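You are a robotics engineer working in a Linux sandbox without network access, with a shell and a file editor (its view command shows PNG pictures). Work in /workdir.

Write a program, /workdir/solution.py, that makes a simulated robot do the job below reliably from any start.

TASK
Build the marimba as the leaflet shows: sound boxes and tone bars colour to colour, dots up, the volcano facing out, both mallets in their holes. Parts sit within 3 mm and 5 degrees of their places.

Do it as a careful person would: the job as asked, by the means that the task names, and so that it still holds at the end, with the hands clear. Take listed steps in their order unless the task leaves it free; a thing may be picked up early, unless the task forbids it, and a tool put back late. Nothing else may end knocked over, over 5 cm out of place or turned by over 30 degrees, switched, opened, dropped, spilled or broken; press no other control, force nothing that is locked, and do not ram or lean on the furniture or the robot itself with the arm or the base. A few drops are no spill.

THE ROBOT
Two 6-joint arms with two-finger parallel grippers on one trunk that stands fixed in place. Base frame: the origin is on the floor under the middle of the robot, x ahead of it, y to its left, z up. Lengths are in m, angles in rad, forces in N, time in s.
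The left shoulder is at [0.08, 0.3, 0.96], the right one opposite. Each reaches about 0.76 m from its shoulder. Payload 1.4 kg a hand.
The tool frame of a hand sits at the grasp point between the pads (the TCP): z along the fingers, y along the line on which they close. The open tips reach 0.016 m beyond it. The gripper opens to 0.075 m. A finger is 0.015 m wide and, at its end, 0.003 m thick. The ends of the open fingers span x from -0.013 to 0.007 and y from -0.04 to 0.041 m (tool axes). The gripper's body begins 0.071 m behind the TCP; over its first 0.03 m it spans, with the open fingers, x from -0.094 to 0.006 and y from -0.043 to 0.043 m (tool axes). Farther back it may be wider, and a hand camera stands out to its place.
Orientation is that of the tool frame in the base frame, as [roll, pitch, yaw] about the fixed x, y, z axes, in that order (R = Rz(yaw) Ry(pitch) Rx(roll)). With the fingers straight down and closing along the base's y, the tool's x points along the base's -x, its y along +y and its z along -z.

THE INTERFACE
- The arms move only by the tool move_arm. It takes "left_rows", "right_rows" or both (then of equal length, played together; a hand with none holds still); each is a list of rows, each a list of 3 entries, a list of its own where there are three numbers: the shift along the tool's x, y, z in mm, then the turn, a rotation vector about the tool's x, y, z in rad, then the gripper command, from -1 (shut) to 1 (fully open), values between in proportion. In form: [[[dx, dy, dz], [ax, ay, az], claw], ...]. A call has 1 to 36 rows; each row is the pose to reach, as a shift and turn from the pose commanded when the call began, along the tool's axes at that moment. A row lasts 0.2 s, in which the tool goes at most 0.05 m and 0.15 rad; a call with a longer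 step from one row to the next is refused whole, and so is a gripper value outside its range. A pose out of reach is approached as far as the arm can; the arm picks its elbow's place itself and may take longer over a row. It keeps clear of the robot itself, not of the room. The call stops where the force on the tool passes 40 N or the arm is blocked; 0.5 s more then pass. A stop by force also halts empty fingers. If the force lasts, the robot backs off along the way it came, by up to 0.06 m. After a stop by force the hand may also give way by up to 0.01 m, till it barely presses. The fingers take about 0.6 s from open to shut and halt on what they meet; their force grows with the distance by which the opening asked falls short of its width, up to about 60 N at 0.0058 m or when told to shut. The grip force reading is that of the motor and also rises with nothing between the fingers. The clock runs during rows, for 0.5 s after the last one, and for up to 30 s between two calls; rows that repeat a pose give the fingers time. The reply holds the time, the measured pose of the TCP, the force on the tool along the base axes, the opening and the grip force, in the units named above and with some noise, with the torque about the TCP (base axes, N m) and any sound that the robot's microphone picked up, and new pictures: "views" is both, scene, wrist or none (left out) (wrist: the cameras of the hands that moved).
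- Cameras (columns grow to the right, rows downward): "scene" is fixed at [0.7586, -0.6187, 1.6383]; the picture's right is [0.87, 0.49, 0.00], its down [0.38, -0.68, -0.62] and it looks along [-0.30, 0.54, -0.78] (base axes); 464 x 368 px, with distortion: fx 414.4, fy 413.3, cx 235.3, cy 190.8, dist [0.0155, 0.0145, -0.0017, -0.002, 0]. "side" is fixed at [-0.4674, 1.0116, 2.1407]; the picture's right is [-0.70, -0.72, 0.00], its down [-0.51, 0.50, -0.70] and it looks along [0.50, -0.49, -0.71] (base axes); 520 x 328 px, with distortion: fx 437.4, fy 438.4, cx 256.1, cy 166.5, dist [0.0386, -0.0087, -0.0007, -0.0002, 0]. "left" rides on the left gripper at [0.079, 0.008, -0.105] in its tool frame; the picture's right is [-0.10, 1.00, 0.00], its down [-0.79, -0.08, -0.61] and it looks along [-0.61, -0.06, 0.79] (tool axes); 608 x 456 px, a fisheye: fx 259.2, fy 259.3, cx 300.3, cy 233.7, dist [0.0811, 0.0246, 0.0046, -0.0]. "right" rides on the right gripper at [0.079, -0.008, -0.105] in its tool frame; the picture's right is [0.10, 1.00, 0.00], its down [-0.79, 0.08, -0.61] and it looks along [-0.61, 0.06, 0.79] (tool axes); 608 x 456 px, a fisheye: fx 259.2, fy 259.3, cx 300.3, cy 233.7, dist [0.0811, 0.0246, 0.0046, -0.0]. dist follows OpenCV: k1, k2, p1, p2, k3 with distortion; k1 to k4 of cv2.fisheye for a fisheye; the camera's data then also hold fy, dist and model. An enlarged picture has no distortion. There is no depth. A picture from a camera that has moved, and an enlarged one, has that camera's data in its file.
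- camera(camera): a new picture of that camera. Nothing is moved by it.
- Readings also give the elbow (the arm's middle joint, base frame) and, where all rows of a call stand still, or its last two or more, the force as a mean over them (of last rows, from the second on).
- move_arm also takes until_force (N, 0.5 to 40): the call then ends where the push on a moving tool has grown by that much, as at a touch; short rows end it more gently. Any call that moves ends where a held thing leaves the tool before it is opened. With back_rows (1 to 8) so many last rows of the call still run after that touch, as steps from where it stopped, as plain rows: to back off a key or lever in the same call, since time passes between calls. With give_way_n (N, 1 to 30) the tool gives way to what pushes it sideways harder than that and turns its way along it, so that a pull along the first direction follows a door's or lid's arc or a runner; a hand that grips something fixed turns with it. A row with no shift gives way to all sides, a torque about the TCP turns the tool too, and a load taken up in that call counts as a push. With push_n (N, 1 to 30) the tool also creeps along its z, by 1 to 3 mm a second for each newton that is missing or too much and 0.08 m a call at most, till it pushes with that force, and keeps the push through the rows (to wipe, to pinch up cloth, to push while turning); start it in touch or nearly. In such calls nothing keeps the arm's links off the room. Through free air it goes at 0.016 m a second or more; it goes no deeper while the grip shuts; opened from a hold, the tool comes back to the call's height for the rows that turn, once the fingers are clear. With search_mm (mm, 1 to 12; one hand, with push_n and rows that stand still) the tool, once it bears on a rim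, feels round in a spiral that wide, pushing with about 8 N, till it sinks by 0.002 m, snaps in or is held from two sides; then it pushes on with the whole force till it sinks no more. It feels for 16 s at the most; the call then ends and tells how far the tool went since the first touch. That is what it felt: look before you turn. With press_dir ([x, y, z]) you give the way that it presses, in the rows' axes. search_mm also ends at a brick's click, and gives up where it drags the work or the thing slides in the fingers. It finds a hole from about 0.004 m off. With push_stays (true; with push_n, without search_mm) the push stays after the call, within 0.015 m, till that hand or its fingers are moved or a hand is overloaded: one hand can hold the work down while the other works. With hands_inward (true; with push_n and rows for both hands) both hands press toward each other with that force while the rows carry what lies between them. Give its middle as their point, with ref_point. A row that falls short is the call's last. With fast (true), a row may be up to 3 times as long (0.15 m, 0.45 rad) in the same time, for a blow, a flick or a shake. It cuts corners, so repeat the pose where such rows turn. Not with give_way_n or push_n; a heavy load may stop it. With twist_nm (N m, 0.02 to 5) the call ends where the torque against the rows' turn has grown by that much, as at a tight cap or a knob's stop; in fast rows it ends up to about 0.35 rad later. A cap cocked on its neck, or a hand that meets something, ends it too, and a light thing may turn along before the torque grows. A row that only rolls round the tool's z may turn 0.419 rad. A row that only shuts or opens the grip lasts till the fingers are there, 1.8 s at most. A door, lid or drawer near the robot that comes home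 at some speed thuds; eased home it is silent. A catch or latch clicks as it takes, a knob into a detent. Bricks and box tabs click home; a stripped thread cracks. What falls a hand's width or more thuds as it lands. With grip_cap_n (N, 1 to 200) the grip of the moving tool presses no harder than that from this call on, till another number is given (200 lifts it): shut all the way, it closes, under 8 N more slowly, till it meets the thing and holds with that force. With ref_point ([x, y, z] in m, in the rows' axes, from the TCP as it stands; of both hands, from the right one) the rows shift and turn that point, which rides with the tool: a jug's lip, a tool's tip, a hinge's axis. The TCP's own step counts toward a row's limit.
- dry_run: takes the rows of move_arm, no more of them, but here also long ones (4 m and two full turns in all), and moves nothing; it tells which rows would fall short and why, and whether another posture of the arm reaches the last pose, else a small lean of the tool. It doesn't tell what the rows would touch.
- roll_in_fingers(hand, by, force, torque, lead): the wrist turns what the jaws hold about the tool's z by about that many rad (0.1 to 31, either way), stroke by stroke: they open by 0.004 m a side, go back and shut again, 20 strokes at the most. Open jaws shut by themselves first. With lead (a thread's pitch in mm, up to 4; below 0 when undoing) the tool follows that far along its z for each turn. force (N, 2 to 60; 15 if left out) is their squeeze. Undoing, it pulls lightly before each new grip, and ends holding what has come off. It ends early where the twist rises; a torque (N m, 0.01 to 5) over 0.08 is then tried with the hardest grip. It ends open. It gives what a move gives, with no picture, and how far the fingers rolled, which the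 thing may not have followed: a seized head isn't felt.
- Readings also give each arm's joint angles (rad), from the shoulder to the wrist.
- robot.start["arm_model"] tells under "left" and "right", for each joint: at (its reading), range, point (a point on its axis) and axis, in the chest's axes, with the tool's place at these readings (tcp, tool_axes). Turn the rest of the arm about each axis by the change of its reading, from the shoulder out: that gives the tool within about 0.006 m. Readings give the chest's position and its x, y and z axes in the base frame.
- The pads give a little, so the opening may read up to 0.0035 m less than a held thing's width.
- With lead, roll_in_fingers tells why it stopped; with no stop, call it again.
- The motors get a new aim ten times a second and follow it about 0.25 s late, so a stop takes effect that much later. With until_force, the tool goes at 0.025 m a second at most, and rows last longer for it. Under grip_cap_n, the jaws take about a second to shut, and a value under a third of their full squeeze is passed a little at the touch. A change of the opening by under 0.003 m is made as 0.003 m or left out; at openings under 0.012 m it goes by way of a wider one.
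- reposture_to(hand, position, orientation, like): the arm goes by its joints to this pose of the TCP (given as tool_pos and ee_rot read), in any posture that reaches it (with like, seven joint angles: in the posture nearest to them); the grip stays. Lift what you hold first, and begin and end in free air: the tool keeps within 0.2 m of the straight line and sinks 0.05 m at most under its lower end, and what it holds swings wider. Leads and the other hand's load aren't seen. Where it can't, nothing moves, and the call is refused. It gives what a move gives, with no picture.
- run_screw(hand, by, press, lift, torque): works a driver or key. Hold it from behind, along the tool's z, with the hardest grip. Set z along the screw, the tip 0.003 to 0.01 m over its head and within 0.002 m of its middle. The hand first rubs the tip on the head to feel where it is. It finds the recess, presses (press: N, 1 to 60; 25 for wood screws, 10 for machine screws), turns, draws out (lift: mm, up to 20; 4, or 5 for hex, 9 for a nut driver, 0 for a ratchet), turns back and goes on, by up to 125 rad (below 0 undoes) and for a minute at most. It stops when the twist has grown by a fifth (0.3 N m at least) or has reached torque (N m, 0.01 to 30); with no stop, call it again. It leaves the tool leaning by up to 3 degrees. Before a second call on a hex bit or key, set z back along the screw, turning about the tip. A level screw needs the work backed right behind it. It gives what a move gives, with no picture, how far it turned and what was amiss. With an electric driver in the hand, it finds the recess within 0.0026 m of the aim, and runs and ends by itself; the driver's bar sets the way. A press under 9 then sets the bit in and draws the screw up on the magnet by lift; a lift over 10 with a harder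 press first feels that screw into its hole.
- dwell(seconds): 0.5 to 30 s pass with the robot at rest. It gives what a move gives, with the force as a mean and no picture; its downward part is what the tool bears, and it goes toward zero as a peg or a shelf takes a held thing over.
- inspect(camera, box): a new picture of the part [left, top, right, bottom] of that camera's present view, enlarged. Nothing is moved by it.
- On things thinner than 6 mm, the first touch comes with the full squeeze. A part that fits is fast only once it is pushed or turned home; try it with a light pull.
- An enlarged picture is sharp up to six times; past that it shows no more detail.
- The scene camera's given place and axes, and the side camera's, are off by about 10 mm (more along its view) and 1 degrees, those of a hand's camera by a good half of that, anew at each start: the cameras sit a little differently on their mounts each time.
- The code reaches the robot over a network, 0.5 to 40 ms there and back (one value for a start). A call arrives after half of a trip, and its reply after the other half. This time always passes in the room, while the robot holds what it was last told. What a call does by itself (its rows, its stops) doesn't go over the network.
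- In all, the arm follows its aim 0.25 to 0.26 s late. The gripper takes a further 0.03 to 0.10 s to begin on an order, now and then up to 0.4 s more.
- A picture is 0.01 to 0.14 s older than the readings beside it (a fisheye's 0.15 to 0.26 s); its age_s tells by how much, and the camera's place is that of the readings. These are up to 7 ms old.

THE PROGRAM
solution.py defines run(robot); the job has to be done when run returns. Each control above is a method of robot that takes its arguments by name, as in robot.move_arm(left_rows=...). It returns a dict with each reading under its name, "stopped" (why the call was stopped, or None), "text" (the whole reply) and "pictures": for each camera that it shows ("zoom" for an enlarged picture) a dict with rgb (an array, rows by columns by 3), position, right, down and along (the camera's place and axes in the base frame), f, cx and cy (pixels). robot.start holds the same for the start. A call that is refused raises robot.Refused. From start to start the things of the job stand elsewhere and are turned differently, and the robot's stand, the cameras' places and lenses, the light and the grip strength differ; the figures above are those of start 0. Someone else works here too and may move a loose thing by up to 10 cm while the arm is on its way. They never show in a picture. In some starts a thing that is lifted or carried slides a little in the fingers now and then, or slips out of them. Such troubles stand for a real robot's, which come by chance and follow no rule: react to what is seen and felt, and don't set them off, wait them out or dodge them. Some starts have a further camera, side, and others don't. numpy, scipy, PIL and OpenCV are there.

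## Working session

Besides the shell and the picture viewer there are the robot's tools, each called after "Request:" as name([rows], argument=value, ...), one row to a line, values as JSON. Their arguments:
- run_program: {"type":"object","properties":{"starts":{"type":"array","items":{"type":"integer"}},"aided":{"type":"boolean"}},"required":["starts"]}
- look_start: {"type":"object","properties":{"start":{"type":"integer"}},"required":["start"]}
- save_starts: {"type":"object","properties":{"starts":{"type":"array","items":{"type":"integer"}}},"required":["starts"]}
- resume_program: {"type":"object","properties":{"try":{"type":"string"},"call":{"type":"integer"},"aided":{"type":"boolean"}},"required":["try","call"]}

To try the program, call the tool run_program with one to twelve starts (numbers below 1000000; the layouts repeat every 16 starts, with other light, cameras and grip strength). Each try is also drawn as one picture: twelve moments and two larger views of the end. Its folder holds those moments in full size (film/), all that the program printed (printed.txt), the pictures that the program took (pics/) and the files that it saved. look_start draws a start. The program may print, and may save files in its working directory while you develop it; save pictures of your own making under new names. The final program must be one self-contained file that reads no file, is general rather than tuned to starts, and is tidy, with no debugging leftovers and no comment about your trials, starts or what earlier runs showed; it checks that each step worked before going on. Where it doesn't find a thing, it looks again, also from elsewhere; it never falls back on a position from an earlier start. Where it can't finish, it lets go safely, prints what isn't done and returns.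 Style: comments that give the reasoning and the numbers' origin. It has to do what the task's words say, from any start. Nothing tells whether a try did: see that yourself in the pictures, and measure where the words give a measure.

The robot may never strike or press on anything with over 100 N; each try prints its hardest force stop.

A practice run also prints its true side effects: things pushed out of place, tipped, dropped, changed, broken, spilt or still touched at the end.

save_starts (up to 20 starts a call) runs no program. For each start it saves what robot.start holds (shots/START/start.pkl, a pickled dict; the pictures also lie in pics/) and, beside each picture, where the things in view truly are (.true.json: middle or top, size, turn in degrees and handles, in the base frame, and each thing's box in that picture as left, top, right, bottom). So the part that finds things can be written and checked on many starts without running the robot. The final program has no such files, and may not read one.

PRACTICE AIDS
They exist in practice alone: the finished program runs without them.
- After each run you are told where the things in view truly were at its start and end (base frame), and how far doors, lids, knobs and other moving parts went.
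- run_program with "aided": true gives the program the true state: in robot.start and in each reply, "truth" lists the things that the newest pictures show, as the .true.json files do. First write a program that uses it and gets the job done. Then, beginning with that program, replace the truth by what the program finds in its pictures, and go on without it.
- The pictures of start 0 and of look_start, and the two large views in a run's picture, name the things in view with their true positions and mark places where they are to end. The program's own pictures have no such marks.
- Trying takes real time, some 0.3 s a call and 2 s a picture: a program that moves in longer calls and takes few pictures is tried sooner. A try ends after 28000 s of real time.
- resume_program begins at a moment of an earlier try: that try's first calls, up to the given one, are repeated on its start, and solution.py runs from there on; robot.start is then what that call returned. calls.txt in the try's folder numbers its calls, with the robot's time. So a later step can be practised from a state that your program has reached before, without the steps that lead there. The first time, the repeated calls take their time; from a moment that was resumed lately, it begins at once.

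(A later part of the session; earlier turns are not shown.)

```bash
cd /workdir; sed -n 195,300p runs/023_start86/log.txt | cut -c1-330; cat dev/dbg.py
```

```text
[319 t508 r1011] look r 1 eye [ 0.5  0.2  0.4  1.3 -3.6  1.1] frame 0.87/376 0.1; redB 0.42/29; secondM 0.90/46 0.4 
[319 t508 r1014] search teal box 5 451 6.0 0.291 0.014
[319 t508 r1014] options [(6.0)]
[319 t508 r1014] DO | push* tealB R(-47,-119)
[323 t515 r1027] look r 3 eye [-0.1 -0.4 -0.1 -1.5  0.4 -0.1] frame 0.71/703 0.1; tealB 0.87/284 0.6; secondM 0.91/237 0.3 
[328 t523 r1036] haul [ 0.5 -0.7  4.4] [-0. -0. -0.]
[329 t524 r1038] haul [ 0.9 -0.1  4.7] [ 0.1 -0.1  0. ]
[330 t525 r1040] haul [0.4 1.  4.8] [ 0.2 -0.1  0. ]
[331 t527 r1041] haul [-0.  -0.2  3.6] [0.3 0.  0. ]
[332 t528 r1044] haul [-1.  -1.   3.7] [0.3 0.  0. ]
[333 t529 r1046] haul [-1.1 -0.2  4.9] [ 0.1 -0.1  0. ]
[334 t531 r1048] haul [1.6 1.3 5.4] [-0.  -0.2  0. ]
[335 t532 r1050] haul [-1.   0.4  3.2] [0.2 0.  0. ]
[336 t533 r1052] haul [-0.5 -0.5  4.2] [0.  0.1 0. ]
[337 t534 r1054] haul [-3.1 -0.7  1.6] [-0.  0.  0.]
[338 t536 r1056] haul [-0.  -0.2  5.6] [-0.5 -0.1  0. ]
[340 t539 r1059] afresh right False
[346 t539 r1065] look r 3 eye [ 0.   0.1 -0.5  0.9  1.2 -1.8] frame 0.74/1071 0.3; tealB 0.91/264 0.1 
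[346 t539 r1065] nudged teal box went [-16.  -78.7   0. ] 98deg planned [ -31.1 -110.     0. ] 42deg
[346 t539 r1066] search blue box 5 66 inf 0.687 0.354
[346 t539 r1066] options [(29.3)]
[346 t539 r1066] DO | push* blueB R(9,106)
[350 t548 r1081] look r 3 eye [-0.1 -0.2 -0.4 -1.5  0.3  0.7] frame 0.84/923 0.3; blueB 0.69/222 0.4; secondM 0.92/181 0.4 
[353 t553 r1089] haul [ 0.5 -0.1  0.3] [ 0.  0. -0.]
[354 t555 r1092] haul [0.4 1.5 0.2] [ 0.1 -0.   0. ]
[355 t556 r1094] haul [-0.3  0.  -0.4] [0.1 0.2 0. ]
[356 t557 r1096] haul [ 0.3  0.7 -0.8] [0.1 0.2 0. ]
[357 t559 r1099] haul [-0.8 -0.6 -1.3] [0.1 0.3 0. ]
[358 t560 r1101] haul [0.6 0.1 0.3] [0.  0.2 0. ]
[359 t561 r1103] haul [ 0.5  0.  -0.2] [0.1 0.2 0. ]
[360 t563 r1106] haul [-0.6  1.  -0.8] [0.2 0.2 0. ]
[361 t564 r1108] haul [ 0.7 -0.6  1.1] [0.1 0.4 0. ]
[362 t565 r1110] haul [ 0.  -0.2  0.6] [0.2 0.3 0. ]
[364 t568 r1114] afresh right False
[368 t568 r1120] doubt rack 0.52/247 colour 3.43
[368 t568 r1120] look r 2 eye [-0.3  0.3 -0.3 -0.2 -0.6  2.3] frame 0.82/701 0.2; blueB 0.77/131 0.9; yellowb 0.46/49 0.5 
[368 t568 r1120] nudged blue box went [ -4.6 104.5   0. ] 17deg planned [ -4.8 101.9   0. ] 19deg
[368 t568 r1120] search blue box 3 22 inf 0.47 0.31
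[368 t568 r1120] options [(30.8)]
[368 t568 r1120] DO | push* blueB R(22,14)
[372 t574 r1133] look r 3 eye [-0.3 -0.4 -0.  -3.5  0.   1.3] frame 0.84/1200 0.0; blueB 0.80/230 0.3; secondM 0.90/159 0.1 
[377 t582 r1143] haul [1.3 0.7 0.8] [ 0.  0. -0.]
[378 t583 r1145] haul [-0.  -1.3 -1.3] [0.2 0.1 0. ]
[379 t584 r1148] haul [-0.1  0.9 -0. ] [ 0.2 -0.1  0. ]
[381 t587 r1152] afresh right False
[387 t587 r1160] look r 3 eye [ 0.1  0.2  0.   1.  -0.2 -0.4] frame 0.84/1227 0.2; blueB 0.81/259 1.3 
[387 t587 r1160] nudged blue box went [13.1 10.   0. ] 24deg planned [14.2 15.1  0. ] 11deg
[387 t587 r1160] search blue box 2 8 inf 0.4 0.39
[387 t587 r1160] options [inf]
[387 t587 r1160] DO lay
[387 t587 r1161] DO | BACK
[389 t595 r1171] look r 1 eye [-0.1 -0.3 -0.1 -0.8  1.  -1. ] frame 0.85/366 0.2; rack 0.82/167 0.8; redB 0.37/28; secondM 0.86/45 0.1 
[393 t597 r1177] look r 3 eye [ 0.2  0.4  0.3  2.1 -2.2  1.5] frame 0.90/641 0.1; rack 0.78/491 0.4; redB 0.42/28; secondM 0.88/145 0.1 
[396 t601 r1182] lined miss 0.2 moved 0.7
[398 t604 r1186] crept [ 0.9 -0.  -0.2]
[401 t604 r1190] look r 3 eye [ 0.2  0.   0.1  0.3 -1.4  0.7] frame 0.86/519 0.1; rack 0.82/496 0.2; redB 0.29/33; secondM 0.87/84 0.2 
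[401 t604 r1190] lowered [ 0.7 -0.6 -0.5] zmax -0.5
[406 t608 r1197] look r 3 eye [-0.  -0.2 -0.1 -1.2  0.6  1. ] frame 0.87/525 0.1; rack 0.82/492 0.1; secondM 0.86/121 0.9 
[406 t608 r1198] DO | tealB R5.7h
[408 t616 r1205] afresh right False
[409 t617 r1207] SETBACK the right arm was stopped: stopped in row 28 (right hand): the force on the tool passed its limit at 40 N (the readings are from after the stop); the commanded pose is now the measured one
[409 t617 r1207] DO | tealB R7.2h
[411 t620 r1210] afresh right False
[413 t622 r1213] doubt frame 0.45/290 colour 2.27
[413 t622 r1213] look r 1 eye [-1.3  0.  -0.7  0.6  4.4  2.7] frame 0.45/290 0.9; greenB 0.38/68; tealB 0.90/292 1.9; stand 0.46/31 0.2 
[413 t622 r1213] SETBACK from close by the teal box lies otherwise
[413 t622 r1214] DO | tealB R8.4h
[415 t624 r1217] doubt frame 0.40/222 colour 2.09
[415 t624 r1217] look r 1 eye [-0.9  0.2 -0.8 -0.5  2.6  2.6] frame 0.40/222 0.8; greenB 0.38/62; tealB 0.92/279 0.9 
[415 t624 r1217] SETBACK from close by the teal box lies otherwise
[415 t624 r1218] DO | tealB R9.5hh
[417 t628 r1221] afresh right False
[418 t630 r1223] SETBACK the right arm was stopped: stopped in row 11 (right hand): the arm was blocked (upper arm on something outside); the commanded pose is now the measured one
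[418 t630 r1224] DO | tealB R9.1hh
[420 t634 r1227] afresh right False
[422 t638 r1230] SETBACK the right arm has met something
[422 t638 r1237] search teal box 4 185 7.7 0.208 0.038
[422 t638 r1237] options [(7.7)]
[422 t638 r1237] DO | drag tealB R(-0,-106)
[426 t649 r1250] doubt frame 0.48/508 colour 3.56
[426 t649 r1250] look r 3 eye [ 0.1  0.2 -0.2  0.2  0.1  0.3] frame 0.48/508 0.2; tealB 0.60/200 2.3 
[430 t656 r1256] haul [-0.8  1.6 -0.2] [-0. -2. -5.]
[431 t657 r1258] haul [-0.8  1.1 -0.5] [-0.1 -1.8 -5. ]
[432 t658 r1259] haul [-0.7 -0.5 -0.6] [-0.2 -1.6 -5. ]
[433 t660 r1261] haul [ 0.1 -0.1 -0.8] [-0.3 -1.7 -5. ]
[434 t661 r1262] haul [-0.6 -1.3 -0.8] [-0.3 -1.7 -5. ]
[435 t662 r1264] haul [ 0.2 -0.  -1. ] [-0.4 -1.9 -5. ]
[436 t664 r1265] haul [ 0.7  1.8 -1.3] [-0.4 -1.9 -5. ]
[437 t665 r1266] haul [12.1 13.2 24. ] [-0.3 -1.6 -5. ]
[439 t668 r1269] afresh right False
[443 t668 r1274] doubt frame 0.31/174 colour 2.93
[443 t668 r1274] look r 2 eye [-0.4  1.1 -1.   1.1  3.3  1.3] frame 0.31/174 0.6; tealB 0.90/335 1.3 
[443 t668 r1274] nudged teal box went [-14.5 -56.3   0. ] -16deg planned [ -1.5 -82.3   0. ] -13deg
[443 t668 r1279] search teal box 2 122 7.0 0.144 0.004
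[443 t668 r1279] options [(7.0)]
[443 t668 r1279] DO | drag tealB R(-0,-38)
[447 t672 r1287] look r 3 eye [ 0.1  0.5 -0.2  0.5  0.7  0.2] frame 0.68/461 0.4; tealB 0.75/276 0.7 
[451 t679 r1294] haul [ 0.9  2.2 -0.6] [-0. -2. -5.]
[452 t680 r1295] haul [4.6 6.5 3.6] [ 0.1 -1.7 -5. ]
[453 t681 r1296] haul [ 8.9  4.  22.8] [ 0.8 -0.8 -5. ]
[455 t684 r1300] afresh right False
[461 t684 r1306] doubt teal box 0.11/231 colour 1.22
[461 t684 r1306] look r 3 eye [ 0.1 -0.   0.1 -0.1 -0.3 -0.1] frame 0.63/353 0.3; tealB 0.11/231 0.5 SUS {'teal box'}
[461 t684 r1306] SETBACK the teal box isn't where it should be
[466 t696 r1318] doubt rack 0.54/62 colour 3.90
[466 t696 r1318] look r 1 eye [-0.2 -0.2 -0.2  2.  -1.1 -3.6] frame 0.82/140 0.3 SUS {'teal box'}
import pickle,time,os,sys,traceback,resource
np.set_printoptions(precision=1,suppress=True,linewidth=200)
class Spy:
    def __init__(s,robot,n=0): s.r=robot;s.start=robot.start;s.Refused=robot.Refused;s.n=n;s.t=0;s.t0=time.time();s.inside=0
    def __getattr__(s,n):
        if n.startswith('__'): raise AttributeError(n)
        def call(**kw):
            t=time.time()
            try: r=getattr(s.r,n)(**kw)
            finally: s.n+=1;s.inside+=time.time()-t
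            s.t=r.get('t',s.t)
            snd=[l for l in r.get('text','').splitlines() if 'sound' in l.lower() or 'heard' in l.lower()]
            if snd and 'none' not in snd[0].lower(): say('SOUND',snd[0][:100])
            return r
        return call
class Capped(Exception): pass
CAP=[75,16];SPY=None;MOVES=[];STATE={};BRIEF=[]
def say(*a):
    with open('log.txt','a') as f: f.write(f'[{SPY.n} t{SPY.t:.0f} r{time.time()-SPY.t0:.0f}] '+' '.join(map(str,a))+'\n')
def _overlay(view,sought,scene):
    im=view.raw[:,:,::-1].copy();e=Edges(view,sought,scene,spacing=4,most=900)
    if len(e):
        for u,s,p in zip(e.pixels,e.agreement(),e.plain): im[int(round(u[1])),int(round(u[0]))]=(0,255,0) if s>.5 else (255,128,0) if p else (255,0,255)
    return im
def short(n): return n.replace(' box','B').replace(' bar','b').replace(' mallet','M')
def TRACE(kind,*A):
    if kind=='look':
        arm,views,sought,scores,eye,own,wanted=A;w=STATE['job'].world
        say('look',arm.name[0],len(views),'eye',(eye.basis@eye.moved)*1000,'; '.join(f'{short(t.name)} {s:.2f}/{c:.0f}'+(f' {norm((own[t].basis@own[t].moved)[:3])*1000:.1f}' if t in own else '') for t,(s,c) in scores.items() if s<.5 and c>25 or t in wanted or t.name=='frame'),'SUS '+str(w.suspects) if w.suspects else '')
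        os.makedirs('looks',exist_ok=True);pickle.dump(({n:t.T for n,t in w.things.items()},[(v.camera,v.T,v.f,v.centre,[l.T for l in v.riders],[l.T for l in v.others],v.raw[::40,::40].sum()) for v in views],w.gains),open(f'looks/{SPY.n:04d}.pkl','wb'))
    elif kind=='step':
        checkpoint(A[0])
        if time.time()-SPY.t0>CAP[0]*60 or sum(b[0]=='!' for b in BRIEF)>=CAP[1]: raise Capped()
    elif kind=='options': say('options',str(A[0]).replace('np.float64',''))
    elif kind=='do':
        what,t,p=A;n=short(t.name)
        if what=='take': s=f'| {n} {p.start.arm.name[0].upper()}{p.cost:.1f}'+'h'*len(p.meetings)
        elif what=='held': s='lay' if not p else 'H' if p.meetings else f'p{p.cost:.1f}'
        elif what=='aside': s=f'| ASIDE {n}'
        elif what=='back': s='| BACK'
        elif what=='rake':
            if BRIEF and BRIEF[-1].startswith(('| '+n,'| ASIDE')): return
            s=f'| RAKE {n} {p.arm.name[0].upper()}{p.cost:.1f}'
        else: s=f'| {"drag" if p.press else "push"}{"*" if p.arm.held else ""} {n} {p.arm.name[0].upper()}({p.move[0]*1000:.0f},{p.move[1]*1000:.0f})'
        BRIEF.append(s);say('DO',s)
    elif kind=='setback': BRIEF.append(f'!{SPY.n}');say('SETBACK',A[0])
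    elif kind=='reached':
        arm,thing,stop,miss=A;say('reached',thing.name,f'miss {miss*1000:.1f} room {stop.room*1000:.1f} open {stop.opening*1000:.0f}','off(tool)',(inv(tool_of(stop))@arm.tool)[:3,3]*1000,'q',np.round(arm.q,2).tolist())
    elif kind=='closed': say('closed',f'{A[0].width*1000:.1f}/{A[2]*1000:.1f}')
    elif kind=='lined': say('lined',f'miss {A[2]*1000:.1f} moved {A[3]*1000:.1f}')
    elif kind=='stroke': say('stroke short',A[2]*1000)
    elif kind=='lowered': say('lowered',A[2].mean(0)*1000,f'zmax {A[2][:,2].max()*1000:.1f}')
    elif kind=='put': say('put',A[0].name,(A[0].centre-spot(A[1],A[0].shape.middle))*1000,f'{np.degrees(np.arccos(min(A[0].T[2,2],1))):.1f}deg')
    elif kind=='nudged': say('nudged',A[0].name,'went',(A[0].centre-spot(A[1],A[0].shape.middle))*1000,f'{heading(A[0].T@inv(A[1]))/DEG:.0f}deg planned',(spot(A[2],A[0].shape.middle)-spot(A[1],A[0].shape.middle))*1000,f'{heading(A[2]@inv(A[1]))/DEG:.0f}deg')
    elif kind=='doubt': say('doubt',A[0],f'{A[1]:.2f}/{A[2]:.0f} colour {A[3]:.2f}')
    elif kind=='part':
        if 'stocked' in STATE or A[0]>2: say('part',A[0],A[1],f'{A[2]:.2f} {A[3]:.2f}',A[4].centre*1000 if A[4].T is not None else '')
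    elif kind=='fingers': pass
    else: say(kind,*A)
_send=Arm.send
def send(s,aims,opening=None,**o):
    m0,a0=s.motors.copy(),s.aim.copy()
    try: return _send(s,aims,opening,**o)
    finally: MOVES.append((SPY.n,s.side,m0,a0,np.array(aims),s.motors.copy(),bool(s.held),sys._getframe(1).f_code.co_name))
Arm.send=send
def shape_names(): return dict(frame=FRAME,rack=RACK,table=TABLE,leaflet=LEAFLET,stand=STAND,trunk=TRUNK,**{n:p[0] for n,p in PARTS.items()})
def checkpoint(job):
    w=job.world;os.makedirs('ck',exist_ok=True)
    if not os.path.exists('ck/start.pk'): pickle.dump(SPY.start,open('ck/start.pk','wb'))
    if 'frame' in w.things: STATE['stocked']=1
    d=dict(n=SPY.n,things={n:(t.T,t.doubt) for n,t in w.things.items()},arms={n:{k:(v.name if k=='held' and v else v) for k,v in a.__dict__.items() if k!='robot'} for n,a in w.arms.items()},
           rest={k:v for k,v in w.__dict__.items() if k not in('robot','arms','things','attempt','failures')},failures=[(t.name,T) for t,T in w.failures+[w.attempt]*bool(w.attempt and sys._getframe(2).f_locals.get('upset'))],job={k:v for k,v in job.__dict__.items() if k!='world'})
    pickle.dump(d,open(f'ck/{SPY.n:04d}.pkl','wb'));pickle.dump(MOVES,open('moves.pkl','wb'))
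def load_job(path,robot):
    d=pickle.load(open(path,'rb'));robot.n=d['n']
    robot.start=pickle.load(open(os.path.dirname(path)+'/start.pk','rb'))
    job=Job(robot);w=job.world;SH=shape_names();w.things={}
    for n,(T,doubt) in d['things'].items(): w.things[n]=Thing(n,SH[n],T);w.things[n].doubt=doubt
    w.__dict__.update(d['rest']);job.__dict__.update(d['job']);w.failures=[(w.things.get(n) or Thing(n,None,None),T) for n,T in d['failures']]
    for n,a in w.arms.items():
        a.__dict__.update(d['arms'][n]);a.held=w.things[a.held] if a.held else None
    return job
_print=print
def print(*a):
    if not str(a[0]).startswith('Setback'): _print(*a)
def run(robot):
    global SPY
    SPY=Spy(robot)
    if robot.start['t']>5:
        job=load_job(open('/workdir/resume.txt').read().strip(),SPY);STATE['stocked']=1
    else: job=Job(SPY)
    STATE['job']=job
    try:
        if 'experiment' in globals(): experiment(job)
        else: job.work();job.wind_up()
    except Capped: print('CAPPED, seated',len(job.world.seated))
    except Exception: say(traceback.format_exc());print(traceback.format_exc()[-900:])
    checkpoint(job);say('END',' '.join(BRIEF))
    print(f'{SPY.n} calls, real {time.time()-SPY.t0:.0f}s, in robot {SPY.inside:.0f}s, cpu {time.process_time():.0f}s, {resource.getrusage(0).ru_maxrss//1024}MB')
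```

```bash
cd /workdir; cat src/h_plan.py; cat dev/q5.py
```

```text
# ======================================================================================
# Planning: how to hold a part, how to get in and out with it, and how to get from here to there
# ======================================================================================

# The room that each block of a link is given even in the tightest place (fingers from tip to root,
# hand, wrist, forearm, upper arm), and what is asked for on top of that on the way between places.
PADS = MM * np.array([1, 0.5, 0.5, 2] * 2 + [5, 7, 7, 7, 7, 7] + [10] * 3 + [15] * 3)
HAND_BLOCKS = 14
ROOMY, TRANSIT_ROOM = 5 * MM, 16 * MM
SELF_PAD = 7 * MM       # rows fall short up to 5 mm off the trunk, and aims lie a little beyond their goals
# Points of a finger's pad, as x and z of the tool, and the one by which a grasp is aimed.
PAD_POINTS, PINCH = MM * grid((-4, 0, 4), (-5, -1, 3, 7, 10.5)), np.array([0, 0, 6 * MM])
# About how far (m) the hand moves for a radian of each joint.
LEVERS = np.array([0.45, 0.5, 0.4, 0.25, 0.2, 0.12])
WAY_STEPS = np.arange(0, 0.17, 0.005)

# A way leads out of a tight place, whose last stretch is `narrow` long. A stop is the hand round a part.
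Way = collections.namedtuple("Way", "direction length narrow cost")
Stop = collections.namedtuple("Stop", "arm pose grasp opening room empty_way loaded_way cost")


def hand_blocks(tool, opening):
    return np.concatenate([blocks_at(link.blocks, T) for link, T in zip(LINKS, hand_poses(tool, opening))], -3)


def arm_blocks(arm, q, opening):
    base = arm.base(arm.errors)
    return np.concatenate([blocks_at(link.blocks, base @ T)
                           for link, T in zip(LINKS, link_poses(arm.side, q, opening))], -3)


def solid(things):
    """The blocks of some things. The table is left out: heights tell that more cheaply."""
    return np.concatenate([blocks_at(thing.shape.blocks, thing.T) for thing in things if thing.shape is not TABLE])


def distance(thing, other, enough):
    return clearance(solid([thing])[None], solid([other]), enough)[0]


def strain(q, margin):
    """A price for postures near a joint's end or with the elbow nearly straight, where aims are less exact."""
    return 0.6 * np.clip(1 - margin / 0.15, 0, 1) ** 2 + 1.8 * np.clip(1 - (q[..., 2] - LOWEST[2]) / 0.5, 0, 1) ** 2


def tightness(room):
    return 2 * (1 - np.clip(room / ROOMY, 0, 1)) ** 2


def traits(tools):
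    """Numbers in which poses of the tool that work much alike lie within 1 of each other."""
    return np.concatenate([spot(tools, PINCH) / 0.012, tools[..., :3, 1] / 0.5, tools[..., :3, 2] / 0.3], -1)


def assorted(tools, costs, count):
    """The index of some poses: the cheapest, then again and again the cheapest of those unlike the chosen."""
    marks, costs, chosen = traits(tools), np.array(costs, float), []
    while len(chosen) < min(count, len(costs)) and np.isfinite(costs.min()):
        chosen.append(costs.argmin())
        unlike = norm(marks - marks[chosen[-1]])
        costs += np.where(unlike < 0.7, np.inf, np.exp(-unlike ** 2 / 6))
    return np.array(chosen, int)


class Grasps:
    """Ways to pinch a part: the tool's pose T in the part's axes, the width and a cost. Of each, `lean`
    is how the tool stands off that pose while the jaws close; the part then turns into line."""

    def __init__(self, T, width, cost, number=None, lean=None):
        self.T, self.width, self.cost = np.asarray(T), np.asarray(width), np.asarray(cost)
        self.number = np.arange(len(T)) if number is None else number
        self.lean = np.broadcast_to(np.eye(4), self.T.shape) if lean is None else lean

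    def __len__(self):
        return len(self.T)

    def __getitem__(self, chosen):
        return Grasps(*(column[chosen] for column in (self.T, self.width, self.cost, self.number, self.lean)))

    def leaning(self, angles):
        """The same grasps, each also rolled about one fingertip, so that the other finger goes deeper."""
        more, angles = self[np.tile(np.arange(len(self)), len(angles))], np.repeat(angles, len(self))
        tip = np.c_[np.zeros(len(more)), -np.sign(angles) * more.width / 2, np.full(len(more), FINGER_TIP * MM)]
        more.lean, more.cost = shift(tip) @ pose(rx(angles)) @ shift(-tip), more.cost + 0.4 * (angles != 0) + 4 * np.abs(angles)
        return more


def pinches_across(block, axis):
    """Tool poses that close along an axis of a block, and the share of the pads that bears in each."""
    low, high, others = block.min(0), block.max(0), [(axis + 1) % 3, (axis + 2) % 3]
    spans = [np.linspace(low[k] + 2 * MM, high[k] - 2 * MM, int(np.clip((high[k] - low[k]) / 0.008, 3, 9)) | 1)
             if k != axis and high[k] - low[k] > 0.009 else [(low[k] + high[k]) / 2] for k in range(3)]
    closing = np.eye(3)[:, [others[1], axis, others[0]]] @ rz(np.array([0, np.pi]))
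    R = (closing[:, None] @ ry(np.arange(0, 360, 10) * DEG)).reshape(-1, 3, 3)
    T = (pose(R, grid(*spans)[:, None]) @ shift(-PINCH)).reshape(-1, 4, 4)
    pad = carry(T, np.insert(PAD_POINTS, 1, 0, 1))[..., others]
    bearing = ((pad > low[others] - 0.01 * MM) & (pad < high[others] + 0.01 * MM)).all(-1).mean(-1)
    return T[bearing > 0.35], np.full((bearing > 0.35).sum(), high[axis] - low[axis]), bearing[bearing > 0.35]


@functools.cache
def grasps_of(shape):
    """The cost grows as less of the pads bears and as the lever to the part's middle grows.
    Pads touch a mallet only along its axis. It is best held from above: a level hand sags, which jams the stick in its hole."""
    found = ([pinches_across(MM * cuboid((-radius, radius), (-4, 4), zs), 0) for radius, zs in ((4, (0, 172)), (12.5, (177, 191)))]
             if shape is MALLET else [pinches_across(block, axis) for block in shape.blocks[:2] for axis in range(3)
                                      if np.ptp(block[:, axis]) < 0.065 and (axis < 2 or len(shape.blocks) == 1)])
    T, width, bearing = (np.concatenate(column) for column in zip(*found))
    fits = clearance(hand_blocks(T, width + MM), shape.blocks, MM, np.where(PADS > 2 * MM, PADS, 0)[:HAND_BLOCKS]) > 0
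    T, width, bearing = T[fits], width[fits], bearing[fits]
    if shape is MALLET:
        T = (pose(rz(np.arange(0, 180, 30) * DEG))[:, None] @ T).reshape(-1, 4, 4)
        width, bearing = np.tile(width, 6), np.tile(bearing, 6)
    return Grasps(T, width, 2 * (1 - bearing) ** 2 + (norm(spot(T, PINCH) - shape.middle) / 0.1) ** 2
                  + (shape is MALLET) * 1.5 * np.minimum(1 + T[:, 2, 2], 1))


class Space:
    """What an arm has to keep clear of. A load is a shape and its pose in the tool's frame."""

    def __init__(self, arm, things, edge):
        self.arm, self.fixed, self.edge = arm, solid(things), edge

    def room(self, q, opening, enough=TRANSIT_ROOM, also=None, force=(0, 0, 0)):
        """The room beyond its pads that the arm has in some postures. Fingertips may go right down to the table."""
        blocks = arm_blocks(self.arm, q, opening)
        heights = blocks[..., 2].min(-1) - TABLE_TOP
        room = np.where(PADS < 2 * MM, np.minimum(4 * heights, heights + 4 * MM), heights - PADS).min(-1)
        fixed = self.fixed if also is None else np.concatenate([self.fixed, also])
        room[room > 0] = np.minimum(room[room > 0], clearance(blocks[room > 0], fixed, enough, PADS))
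        near = (room > 0) & (blocks[:, :HAND_BLOCKS, :, 0].min((1, 2)) < TRUNK.high[0] + 0.05)
        if near.any():
            # The robot shuns its own trunk by the motors' aims, so those must be clear too.
            aims = q[near] - self.arm.errors[ZERO] + self.arm.bracing(q[near], force)
            hand = hand_blocks(chain(self.arm.side, aims)[2], np.broadcast_to(opening, len(q))[near])
            room[near] = np.minimum(room[near], clearance(hand, TRUNK.blocks, enough, SELF_PAD))
        return np.minimum(room, enough)

    def brink(self, centres):
        """For parts with these middles, from 0 to 1, how easily a clumsy finger would push them off the table."""
        return np.clip((self.edge + 0.05 - centres[..., 0]) / 0.03, 0, 1) * (centres[..., 2] < LYING)

    def peril(self, centres):
        """A price for holding parts with these middles so near the edge that they would bounce off the table if they slipped."""
        height = centres[..., 2] - LYING
        return 1.5 * np.clip((self.edge + 0.02 + 0.5 * np.minimum(height, 0.12) - centres[..., 0]) / 0.05, 0, 1) * np.clip(height / 0.05, 0, 1)

    def load_room(self, q, load, chosen=slice(None)):
        blocks = blocks_at(load[0].blocks, self.arm.tool_at(q) @ load[1])
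        return np.minimum(clearance(blocks, self.fixed[chosen], TRANSIT_ROOM), blocks[..., 2].min((1, 2)) - TABLE_TOP)

    def way_out(self, tool, opening, load=None, also=None):
        """The best straight way from a tight place into the open, if there is one.
        Blocks that the load sits deep in are a socket, and out of a socket the only way is up."""
        back, inward = -tool[:3, 2], unit((0.06 - tool[0, 3], -0.3 * self.arm.side - tool[1, 3], 0))
        directions, socket = [back, unit(back + UP), UP, unit(back + inward / 2)], np.zeros(len(self.fixed), bool)
        if load:
            own = blocks_at(load[0].blocks, tool @ load[1])
            socket = clearance(self.fixed[:, None], own, MM) < -4 * MM
            slants = [unit(UP + rz(turn) @ inward * 0.7) for turn in np.array([0, 1, -1, 2]) * np.pi / 2]
            directions = [UP] if socket.any() else [UP, unit(back + UP), back, *slants, unit((1.5, 0, 1))]
        best = None
        for rank, direction in enumerate(directions):
            q, margin = self.arm.solve(shift(np.outer(WAY_STEPS, direction)) @ tool)
            q = q[:leading(margin > 0)]
            if len(q) < 3:
                continue
            room = self.room(q, opening, also=also)
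            passable, squeeze = room > min(room[0], ROOMY) * 0.7 - 0.3 * MM, 0
            if load:
                beside = self.load_room(q, load, ~socket)
                passable &= beside > min(beside[0], 0) - 1.5 * MM
                squeeze, room = max(-beside[2:].min(), 0), np.minimum(room, self.load_room(q, load))
            worth = (room - 0.04 * WAY_STEPS[:len(q)])[:max(leading(passable), 1)]
            end = int(worth.argmax())
            cost = 0.1 * rank + (1 - room[end] / TRANSIT_ROOM) ** 2 + squeeze / (2 * MM)
            if load and not socket.any():
                cost += self.peril(spot(tool @ load[1], load[0].middle) + np.outer(WAY_STEPS[:end + 1], direction)).max()
            if end > 1 and room[end] > 3 * MM and (best is None or cost < best.cost):
                tight = end - leading(room[end:0:-1] > min(room[0], ROOMY) + 2 * MM)
                best = Way(direction, WAY_STEPS[end], WAY_STEPS[min(tight + 1, end)], cost)
            if best and best.cost < 0.1 * rank + 0.15:
                break
        return best


class Route:
    """A way for an arm between two postures. The room asked for grows from what the ends have.
    A load stays low and over the table, in case it slips."""

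    def __init__(self, space, start, goal, opening, load):
        self.space, self.arm, self.opening, self.load = space, space.arm, opening, load
        self.ends, self.wish = np.array([start, goal]), 0.9 * TRANSIT_ROOM
        self.at_ends = self.room(self.ends) - 0.25 * np.abs(self.room(self.ends)) - MM

    def room(self, q):
        room = self.space.room(q, self.opening)
        return np.minimum(room, self.space.load_room(q, self.load)) if self.load else room

    def lack(self, q):
        asked = np.minimum((self.at_ends + 0.2 * norm((q[:, None] - self.ends) * LEVERS)).min(1), self.wish)
        if not self.load:
            return asked - self.room(q)
        x, y, _ = spot(self.arm.tool_at(np.vstack([self.ends, q])) @ self.load[1], self.load[0].middle).T
        beyond = np.maximum(min(*x[:2] - 0.015, self.space.edge + 0.04) - x, np.abs(y) - max(*np.abs(y[:2]) + 0.03, 0.55))
        return np.maximum(asked - self.room(q), beyond[2:])

    @staticmethod
    def line(a, b):
        return np.linspace(a, b, int(norm((b - a) * LEVERS) / 0.008) + 2)

    def within_range(self, q):
        return np.clip(q, self.arm.lowest + 0.02, self.arm.highest - 0.02)

    def cloud(self, count):
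        """Free postures above the straight line, and `count` more that are scattered about those."""
        shares = np.concatenate([np.repeat(np.linspace(0, 1, 5), 6), np.clip(CHANCE.uniform(-0.2, 1.2, count), 0, 1)])
        rises = np.concatenate([np.tile([0.02, 0.05, 0.09, 0.13, 0.17, 0.22], 5), CHANCE.uniform(0, 0.25, count)])
        below = self.arm.tool_at(self.ends[0] + np.outer(shares, self.ends[1] - self.ends[0]))
        nodes = self.arm.solve(shift(np.outer(rises, UP)) @ below)[0]
        nodes[30:] += CHANCE.normal(0, 0.07, (count, 6)) * CHANCE.random((count, 1)) / LEVERS
        nodes = self.within_range(nodes)
        return nodes[self.lack(nodes) <= 0]

    def groped(self, tries):
        """The corners of some free way, if trees that are grown at random from both ends meet."""
        def grow(tree, target):
            branch = min(tree, key=lambda branch: norm((branch[-1] - target) * LEVERS))
            points = self.line(branch[-1], target)[1:]
            free = leading(self.lack(points) <= 0)
            tree += [branch + [points[free - 1]]] if free > 1 or free == len(points) else []
            return free == len(points)

        trees, hints = [[[end]] for end in self.ends], np.vstack([self.cloud(100), OUTLOOKS])
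        for k in range(tries):
            own, other = trees[k % 2], trees[1 - k % 2]
            base = hints[CHANCE.integers(len(hints))] if k % 6 < 2 else own[CHANCE.integers(len(own))][-1]
            size = len(own)
            grow(own, self.within_range(base + CHANCE.normal(0, 0.05, 6) / LEVERS))
            if len(own) > size and grow(other, own[-1][-1]):
                return trees[0][-1] + trees[1][-1][-2::-1]
        return None

    def shortest(self, between, sure=False):
        """The corners of the shortest way through some postures, or None; if `sure`, they make a free way
        as they stand. A link is only tested once it is on the shortest way, and where it fails, all that pass near fail too."""
        nodes = np.vstack([self.ends[0], *between, self.ends[1]])
        heights, spans = self.arm.tool_at(nodes)[:, 2, 3] - TABLE_TOP, norm((nodes[:, None] - nodes) * LEVERS) + 1e-9
        lengths = (spans + 0.03) * (1 + bool(self.load) * (heights + heights[:, None]))
        free, barred = np.eye(len(nodes), k=1, dtype=bool) & sure, np.zeros(spans.shape, bool)
        for _ in range(100):
            before, path = dijkstra(np.where(barred & ~free, np.inf, lengths), indices=0, return_predecessors=True)[1], [len(nodes) - 1]
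            while path[0] > 0:
                path.insert(0, before[path[0]])
            link = next((link for link in zip(path, path[1:]) if not free[link]), None) if path[0] == 0 else ()
            if not link:
                return nodes[path] if link is None else None
            points = self.line(*nodes[list(link)])
            lacking = self.lack(points)
            free[link], barred[link] = lacking.max() <= 0, True
            if lacking.max() > 0:
                far = norm((nodes - points[lacking.argmax()]) * LEVERS)
                ahead = (far[:, None] ** 2 - far ** 2 + spans ** 2) / (2 * spans)
                share = np.clip(ahead, 0, spans)
                barred |= far[:, None] ** 2 - share * (2 * ahead - share) < min(lacking.max() + 0.015, 0.7 * far[[0, -1]].min()) ** 2
        return nodes if sure else None

    def rows(self):
        corners = self.shortest(self.cloud(0))
        corners = self.shortest(self.cloud(100)) if corners is None else corners
        for self.wish, tries in ((self.wish, 200), (8 * MM, 300), (3 * MM, 500)):
            found = corners is None and self.groped(tries)
            if found:
                corners = self.shortest([q for a, b in zip(found, found[1:]) for q in ((a + b) / 2, b)][:-1], True)
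        if corners is None:
            raise Setback(f"the {self.arm.name} arm has no clear way")
        return [q for a, b in zip(corners, corners[1:]) for q in paced(self.line(a, b), self.room)]


def paced(line, room):
    """Rows along a line of postures: shorter where there is little room, and toward the line's end,
    since the arm trails its aim and would cut the corner."""
    along = norm((line - line[0]) * LEVERS)
    longest = min(0.04, 0.12 * along[-1] / max(np.abs(line[-1] - line[0]).max(), 1e-6))
    steps = np.minimum(np.clip(2.5 * room(line), 0.008, max(longest, 0.008)), 0.008 + 0.9 * (along[-1] - along))
    rows = np.append(0, np.cumsum(np.diff(along) / steps[1:]))
    shares = np.interp(np.linspace(0, rows[-1], int(rows[-1]) + 2)[1:], rows, np.linspace(0, 1, len(line)))
    return line[0] + np.outer(shares, line[-1] - line[0])


class Stops:
    """The ways in which an arm can have its fingers round a part that stands at one of some poses,
    cheapest first: the grasps, the part's poses, the openings to come and go with, and the costs."""

    def __init__(self, space, shape, poses, grasps, slacks, prices=0.0, lifts=True):
        self.space, self.shape, self.lifts, self.checked, arm = space, shape, lifts, {}, space.arm
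        place, number = (index.ravel() for index in np.meshgrid(np.arange(len(poses)), np.arange(len(grasps))))
        tools = poses[place] @ (grasps.T @ grasps.lean)[number]
        down = np.nonzero(tools[:, 2, 2] < 0.1)[0]
        (q, q_up), margins = arm.solve(np.array([tools[down], shift(0.02 * UP) @ tools[down]]))
        good = margins.min(0) > 0.01
        place, grasps, q = place[down[good]], grasps[number[down[good]]], q[good]
        cost = (grasps.cost + np.broadcast_to(prices, len(poses))[place]
                + strain(q, margins[0, good]) + 0.3 * strain(q_up[good], margins[1, good]))
        room, opening, widening = np.zeros(len(q)), np.zeros(len(q)), np.arange(len(q))
        for slack in slacks:
            wide = np.minimum(grasps.width[widening] + slack, FULL_OPENING)
            found = np.minimum(space.room(q[widening], wide, ROOMY), (wide - grasps.width[widening]) / 2 - MM)
            better = found > room[widening]
            widening = widening[better]
            room[widening], opening[widening] = found[better], wide[better]
        cost = cost + tightness(room) + 2.5 * space.brink(spot(poses, shape.middle))[place] * (1 - (opening - grasps.width) / 0.018)
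        order = np.argsort(np.where(room > 0, cost, np.inf))[:(room > 0).sum()]
        self.grasps, self.place, self.opening = grasps[order], place[order], opening[order]
        self.poses, self.cost, self.room = poses[self.place], cost[order], room[order]

    def __len__(self):
        return len(self.cost)

    def __getitem__(self, k):
        """One of them with its ways, or None if the hand can't get in, or not out with the part."""
        if k not in self.checked:
            grasp, opening = self.grasps.T[k] @ self.grasps.lean[k], self.opening[k]
            tool = self.poses[k] @ grasp
            loaded = self.space.way_out(tool, self.grasps.width[k], (self.shape, inv(grasp))) if self.lifts else Way(UP, 0, 0, 0)
            empty = loaded and self.space.way_out(tool, opening, also=blocks_at(self.shape.blocks, self.poses[k]))
            self.checked[k] = empty and Stop(self.space.arm, self.poses[k], self.grasps[[k]], opening, self.room[k],
                                             empty, loaded, self.cost[k] + empty.cost + loaded.cost)
        return self.checked[k]

    def some(self, count):
        """A few unlike each other, with their ways: neighbours tend to fail alike."""
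        return [self[k] for k in assorted(self.poses @ self.grasps.T, self.cost, count) if self[k]]

    def best(self, count=25):
        return min(self.some(count), key=lambda stop: stop.cost, default=None)
from rl import *
for arg in sys.argv[1:]:
    run,a,b=arg.split(':');a,b=int(a),int(b);job=job_at(run,a+1);w=job.world;M=pickle.load(open(rundir(run)+'/moves.pkl','rb'))
    print(arg,[(n,(w[n].T[:3,3]*1000).round()) for n in MALLET_NAMES])
    for n,side,m0,a0,aims,m1,held,fn in M:
        if a<=n<=b:
            arm=w.arms['right' if side==1 else 'left'];q=m1+arm.give(m1,np.zeros(6),arm.errors);B=arm_blocks(arm,q[None],.048)[0];near=[]
            for t in w.scene:
                if t.shape is TABLE or t is arm.held: continue
                d=clearance(B[14:,None],solid([t]),.06)
                if d.min()<.05: near.append(f'{lib.short(t.name)}#{14+d.argmin()}:{d.min()*1000:.0f}')
            print(n,fn,'q',q.round(2),'aim-read',np.round((aims[-1]-m1)*1000).astype(int),*near)
```

```bash
cd /workdir/dev; export OMP_NUM_THREADS=1; python q5.py 023_start86:404:424; cat ../src/c_models.py; ls ../runs/023_start86/film
```

```text
023_start86:404:424 [('first mallet', array([326., 177., 748.])), ('second mallet', array([388.,  94., 778.]))]
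408 follow q [ 0.05  1.26  0.59  0.89  0.82 -0.95] aim-read [  9  43 -45 -21 -15  33]
409 follow q [ 0.03  1.23  0.46  0.99  0.83 -0.98] aim-read [ -6 -39  39  -7  16 -11]
410 follow q [ 0.06  1.29  0.56  0.87  0.82 -0.93] aim-read [  7  10 -16 -10 -15  17]
412 follow q [ 0.05  1.26  0.53  0.91  0.82 -0.93] aim-read [  1 -26 -23   8   0  15]
414 follow q [ 0.04  1.3   0.51  0.89  0.82 -0.96] aim-read [ -7  41 -38  37 -19 -13]
417 follow q [ 0.05  1.32  0.44  0.85  0.82 -1.05] aim-read [ -7  81  72   0 -21 124]
418 follow q [ 0.06  1.18  0.52  0.73  0.83 -1.2 ] aim-read [  7  36 -58  35  13 -13]
419 follow q [ 0.02  1.29  0.47  0.93  0.81 -0.97] aim-read [ -7  35  -9  35 -14  15]
421 follow q [ 0.03  1.32  0.49  0.96  0.8  -0.97] aim-read [ 0  5  7 11  2  0]
422 follow q [ 0.03  1.26  0.5   0.9   0.81 -1.03] aim-read [  9 -39   6 -32  19 -14]
423 follow q [0.05 1.19 0.86 0.66 1.18 1.73] aim-read [  7  30  13 -25  17  19]
# ======================================================================================
# The kit, the furniture and the robot's own links, in mm, as measured in pictures of them
# ======================================================================================

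TABLE_TOP = 0.74
DECK, RAIL, PIN_TOP, SILL = 117.0, 142.5, 161.0, 73.0
FINGER_TIP, MALLET_FOOT, RACK_FLOOR, RACK_TOP = 12.0, 29.0, 8.0, 49.0


def slot_x(k):
    """Where note k (0: red) sits along the frame: red at the tall wall, pink at the mallets' block."""
    return (k - 3.5) * 46


def bar_length(k):
    return 190 - 9 * k


def box_length(k):
    return 120 - 7 * k


def rail_y(x):
    """The rails run under the bars' nodes, which lie 0.224 of a bar's length from its ends."""
    return 0.276 * bar_length(x / 46 + 3.5)


def slotted(ends, middles, half_x, half_y, zs):
    """The webs of a plate between a row of slots."""
    xs = [ends[0]] + [x + side * half_x for x in middles for side in (-1, 1)] + [ends[1]]
    return [(cuboid(span, (-half_y, half_y), zs), "wood") for span in zip(xs[::2], xs[1::2])]


def disc(x, y, z, radius, paint):
    return lathe(x, y, [(radius, z), (radius, z + 0.1)], 14), paint, "round"


def frame_shape():
    """x runs from the tall wall to the block; the panel's guides are on the -y side."""
    wall, deck_z = cuboid((-219, -201), (-84.5, 84.5), (0, RAIL)), (DECK - 9.5, DECK)
    pieces = [(wall, "dark"), (cuboid((-92, 92), (-89.4, -70), (SILL - 7, SILL)), "dark")]
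    pieces += [(cuboid((200, 241.5), (-70, 70), zs), "dark") for zs in ((83, DECK), (0, 27.5))]
    pieces += slotted((-201, 200), slot_x(np.arange(8)), 14.7, 18.7, deck_z)
    blocks = [wall, pieces[1][0], cuboid((200, 241.5), (-70, 70), (0, DECK)), cuboid((-201, 200), (-70, 70), deck_z)]
    for s in (-1, 1):
        rail = np.array([(x, s * rail_y(x) + dy, z) for x in (-201, 200) for dy in (-5.3, 5.3) for z in (DECK, RAIL)])
        felt = np.c_[rail[:, :2], np.tile([RAIL, RAIL + 0.05], 4)]
        stretcher = cuboid((-201, 200), (s * 50, s * 66), (8, 24))
        pieces += [(rail, "wood"), (felt, "felt"), (stretcher, "dark"), disc(222, s * 32, DECK, 4.8, "hole"),
                   (cuboid((-201, 200), (s * 18.7, s * 70), deck_z), "wood"),
                   (cuboid((200, 241.5), (s * 52, s * 70), (27.5, 83)), "dark"),
                   (cuboid((s * 81.7, s * 92), (-89.4, -70), (SILL, DECK)), "dark")]
        pieces += [(cuboid((s * 68.3, s * 81.7), ys, (SILL, DECK)), "dark") for ys in ((-89.4, -86), (-76.6, -70))]
        blocks += [rail, stretcher, cuboid((s * 68, s * 92), (-89.4, -70), (SILL, DECK))]
        for x in slot_x(np.arange(8)):
            y = s * rail_y(x)
            pieces.append((lathe(x, y, [(2.3, RAIL), (2.3, PIN_TOP - 4), (1.2, PIN_TOP - 0.5)], 8), "brass", "round"))
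            blocks.append(cuboid((x - 2.5, x + 2.5), (y - 2.5, y + 2.5), (RAIL, PIN_TOP)))
    return Shape(pieces, blocks)


def rack_shape():
    pieces = [(cuboid((-240, 240), (-36, 36), (0, 6)), "wood")]
    pieces += slotted((-240, 240), (np.arange(8) - 3.5) * 50, 15.8, 19.9, (39, RACK_TOP))
    for s in (-1, 1):
        pieces += [(cuboid((-240, 240), (s * 19.9, s * 30), (6, RACK_TOP)), "wood"), disc(s * 222, 0, RACK_TOP, 4.9, "hole")]
    return Shape(pieces, [pieces[0][0], cuboid((-240, 240), (-30, 30), (0, RACK_TOP))])


def bar_shape(k):
    """The origin is in the middle, the dot on the +z side."""
    half = bar_length(k) / 2
    holes = [disc(0, s * rail_y(slot_x(k)), z, 3.5, "hole") for s in (-1, 1) for z in (6, -6.1)]
    return Shape([(cuboid((-15, 15), (-half, half), (-6, 6)), "bar"), disc(0, 0, 6, 10.7, COLOURS[k])] + holes)


def box_shape(k):
    """The origin is in the middle, the collar and the mouth at the +z end."""
    top, colour = box_length(k) / 2, COLOURS[k]
    collar = frustum((15, 23, top - 20), (15, 23, top))
    body = frustum((2.3, 3.3, -top), (14, 18.4, 20 - top), (14, 18.4, top - 20))
    band, mouth = frustum((14.1, 18.5, top - 48), (14.1, 18.5, top - 36)), frustum((10.6, 14.8, top), (10.6, 14.8, top + 0.1))
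    return Shape([(collar, colour), (body, "wood"), (band, colour), (mouth, "hole")], [collar, body[4:], body[:8]])


def panel_pieces(middle=0):
    """The picture is on the -y side; middle is the height of the panel's middle."""
    def painted(outline, paint, style=""):
        return [(x, y, z + middle) for x, z in outline for y in (-4.1, -4)], paint, style

    return [(cuboid((-80, 80), (-4, 4), (middle - 31, middle + 31)), "cream"),
            painted(grid((-78, 78), (-24, -14.5)), "maroon"),
            painted([(-46.5, -11.5), (-12, 20.5), (-2.5, 20.5), (31.5, -11.5)], "pine"),
            painted([(7.5, -11.5), (28.5, 8), (49.5, -11.5)], "pine"),
            painted(lathe(41, 17.5, [(6, 0)])[:, :2], "red", "round")]


def stand_pieces():
    return [(cuboid((-49.5, 49.5), ys, zs), "wood")
            for ys, zs in (((-25, 25), (0, 6)), ((-17.3, -4.8), (6, 24.6)), ((4.8, 17.3), (6, 24.6)))]


def mallet_shape():
    """The origin is at the foot of the stick."""
    head = lathe(0, 0, [(8.5, 172), (12.8, 177), (12.8, 191), (7.5, 196)], 16)
    return Shape([(lathe(0, 0, [(3.9, 0), (3.9, 172)]), "stick", "round"), (head, "head", "round")],
                 [cuboid((-4, 4), (-4, 4), (0, 172)), cuboid((-12.5, 12.5), (-12.5, 12.5), (172, 196))])


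def finger_shape(side):
    """Cross-sections (xs, ys, z) in the tool's frame with the jaws shut. What the hand's camera
    can't see of a finger, its broad root, is only in the blocks, and so is some reserve."""
    def wedges(sections):
        rings = [grid(xs, ys, (z,)) * [1, side, 1] for xs, ys, z in sections]
        return [np.vstack(pair) for pair in zip(rings, rings[1:])]

    seen = wedges([((-4.6, 6), (-0.5, 3), FINGER_TIP), ((-28.7, 6), (0.9, 6.9), -12), ((-62, 6), (3, 23), -51),
                   ((-62, 6), (3.7, 25), -64)])
    blocks = wedges([((-5, 6.5), (0, 3.2), FINGER_TIP + 0.5), ((-30, 6.5), (0, 7.2), -12), ((-50, 6.5), (1, 16), -33),
                     ((-97, 6.5), (2, 23), -48), ((-97, 6.5), (3, 27), -66)])
    return Shape([(piece, "robot") for piece in seen], blocks)


def link_shape(*cuboids):
    return Shape([(cuboid(*spans), "robot", "mute") for spans in cuboids])


def seat(x, y, z):
    return shift(MM * np.array([x, y, z], float))


FRAME, RACK = frame_shape(), rack_shape()
BARS, BOXES = [bar_shape(k) for k in range(8)], [box_shape(k) for k in range(8)]
PANEL, MALLET = Shape(panel_pieces(), [panel_pieces()[0][0]]), mallet_shape()
STAND, STANDING_PANEL, IN_STAND = Shape(stand_pieces()), Shape(stand_pieces() + panel_pieces(41)), seat(0, 0, 41)
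LEAFLET = Shape([([(x, y + dy, z) for x in (-210, 210) for y, z in ((0, 0), (149, 265)) for dy in (0, 2)], "paper")],
                [[(x, y, z) for x in (-210, 210) for z, ys in ((0, (-1, 180)), (265, (148, 180))) for y in ys]])
TABLE = Shape([(cuboid((0, 720), (-800, 800), (-30, 0)), "table", "mute")])
FINGERS = [finger_shape(side) for side in (-1, 1)]
# The hand is its plate, its round motor (two crossed blocks), the camera and the camera's stalk.
HAND = link_shape(((-94, 6), (-43, 43), (-87, -64)), ((-73, -15), (-18, 18), (-200, -87)),
                  ((-62, -26), (-29, 29), (-200, -87)), ((-85, -72), (-17, 17), (-109, -87)),
                  ((73, 101), (-22, 22), (-133, -103)), ((-15, 73), (-8, 8), (-124, -112)))
WRIST = link_shape(((-30, 30), (-36, 36), (44, 104)), ((30, 100), (-28, 28), (-28, 28)), ((0, 70), (-32, 32), (20, 74)))
FOREARM_LINK = link_shape(((-34, 34), (-38, 38), (-34, 34)), ((-90, -30), (-28, 28), (0, 230)))
UPPER_LINK = link_shape(((-30, 30), (-36, 36), (125, 264)))
TRUNK = link_shape(((-81, 162), (-433, 433), (805, 858)), ((-80, -20), (-30, 30), (858, 1500)),
                   ((12, 123), (247, 353), (858, 995)), ((12, 123), (-353, -247), (858, 995)))
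00_0s.png
01_45s.png
02_123s.png
03_178s.png
04_252s.png
05_358s.png
06_527s.png
07_727s.png
08_1022s.png
09_1194s.png
10_1398s.png
11_1625s.png
```

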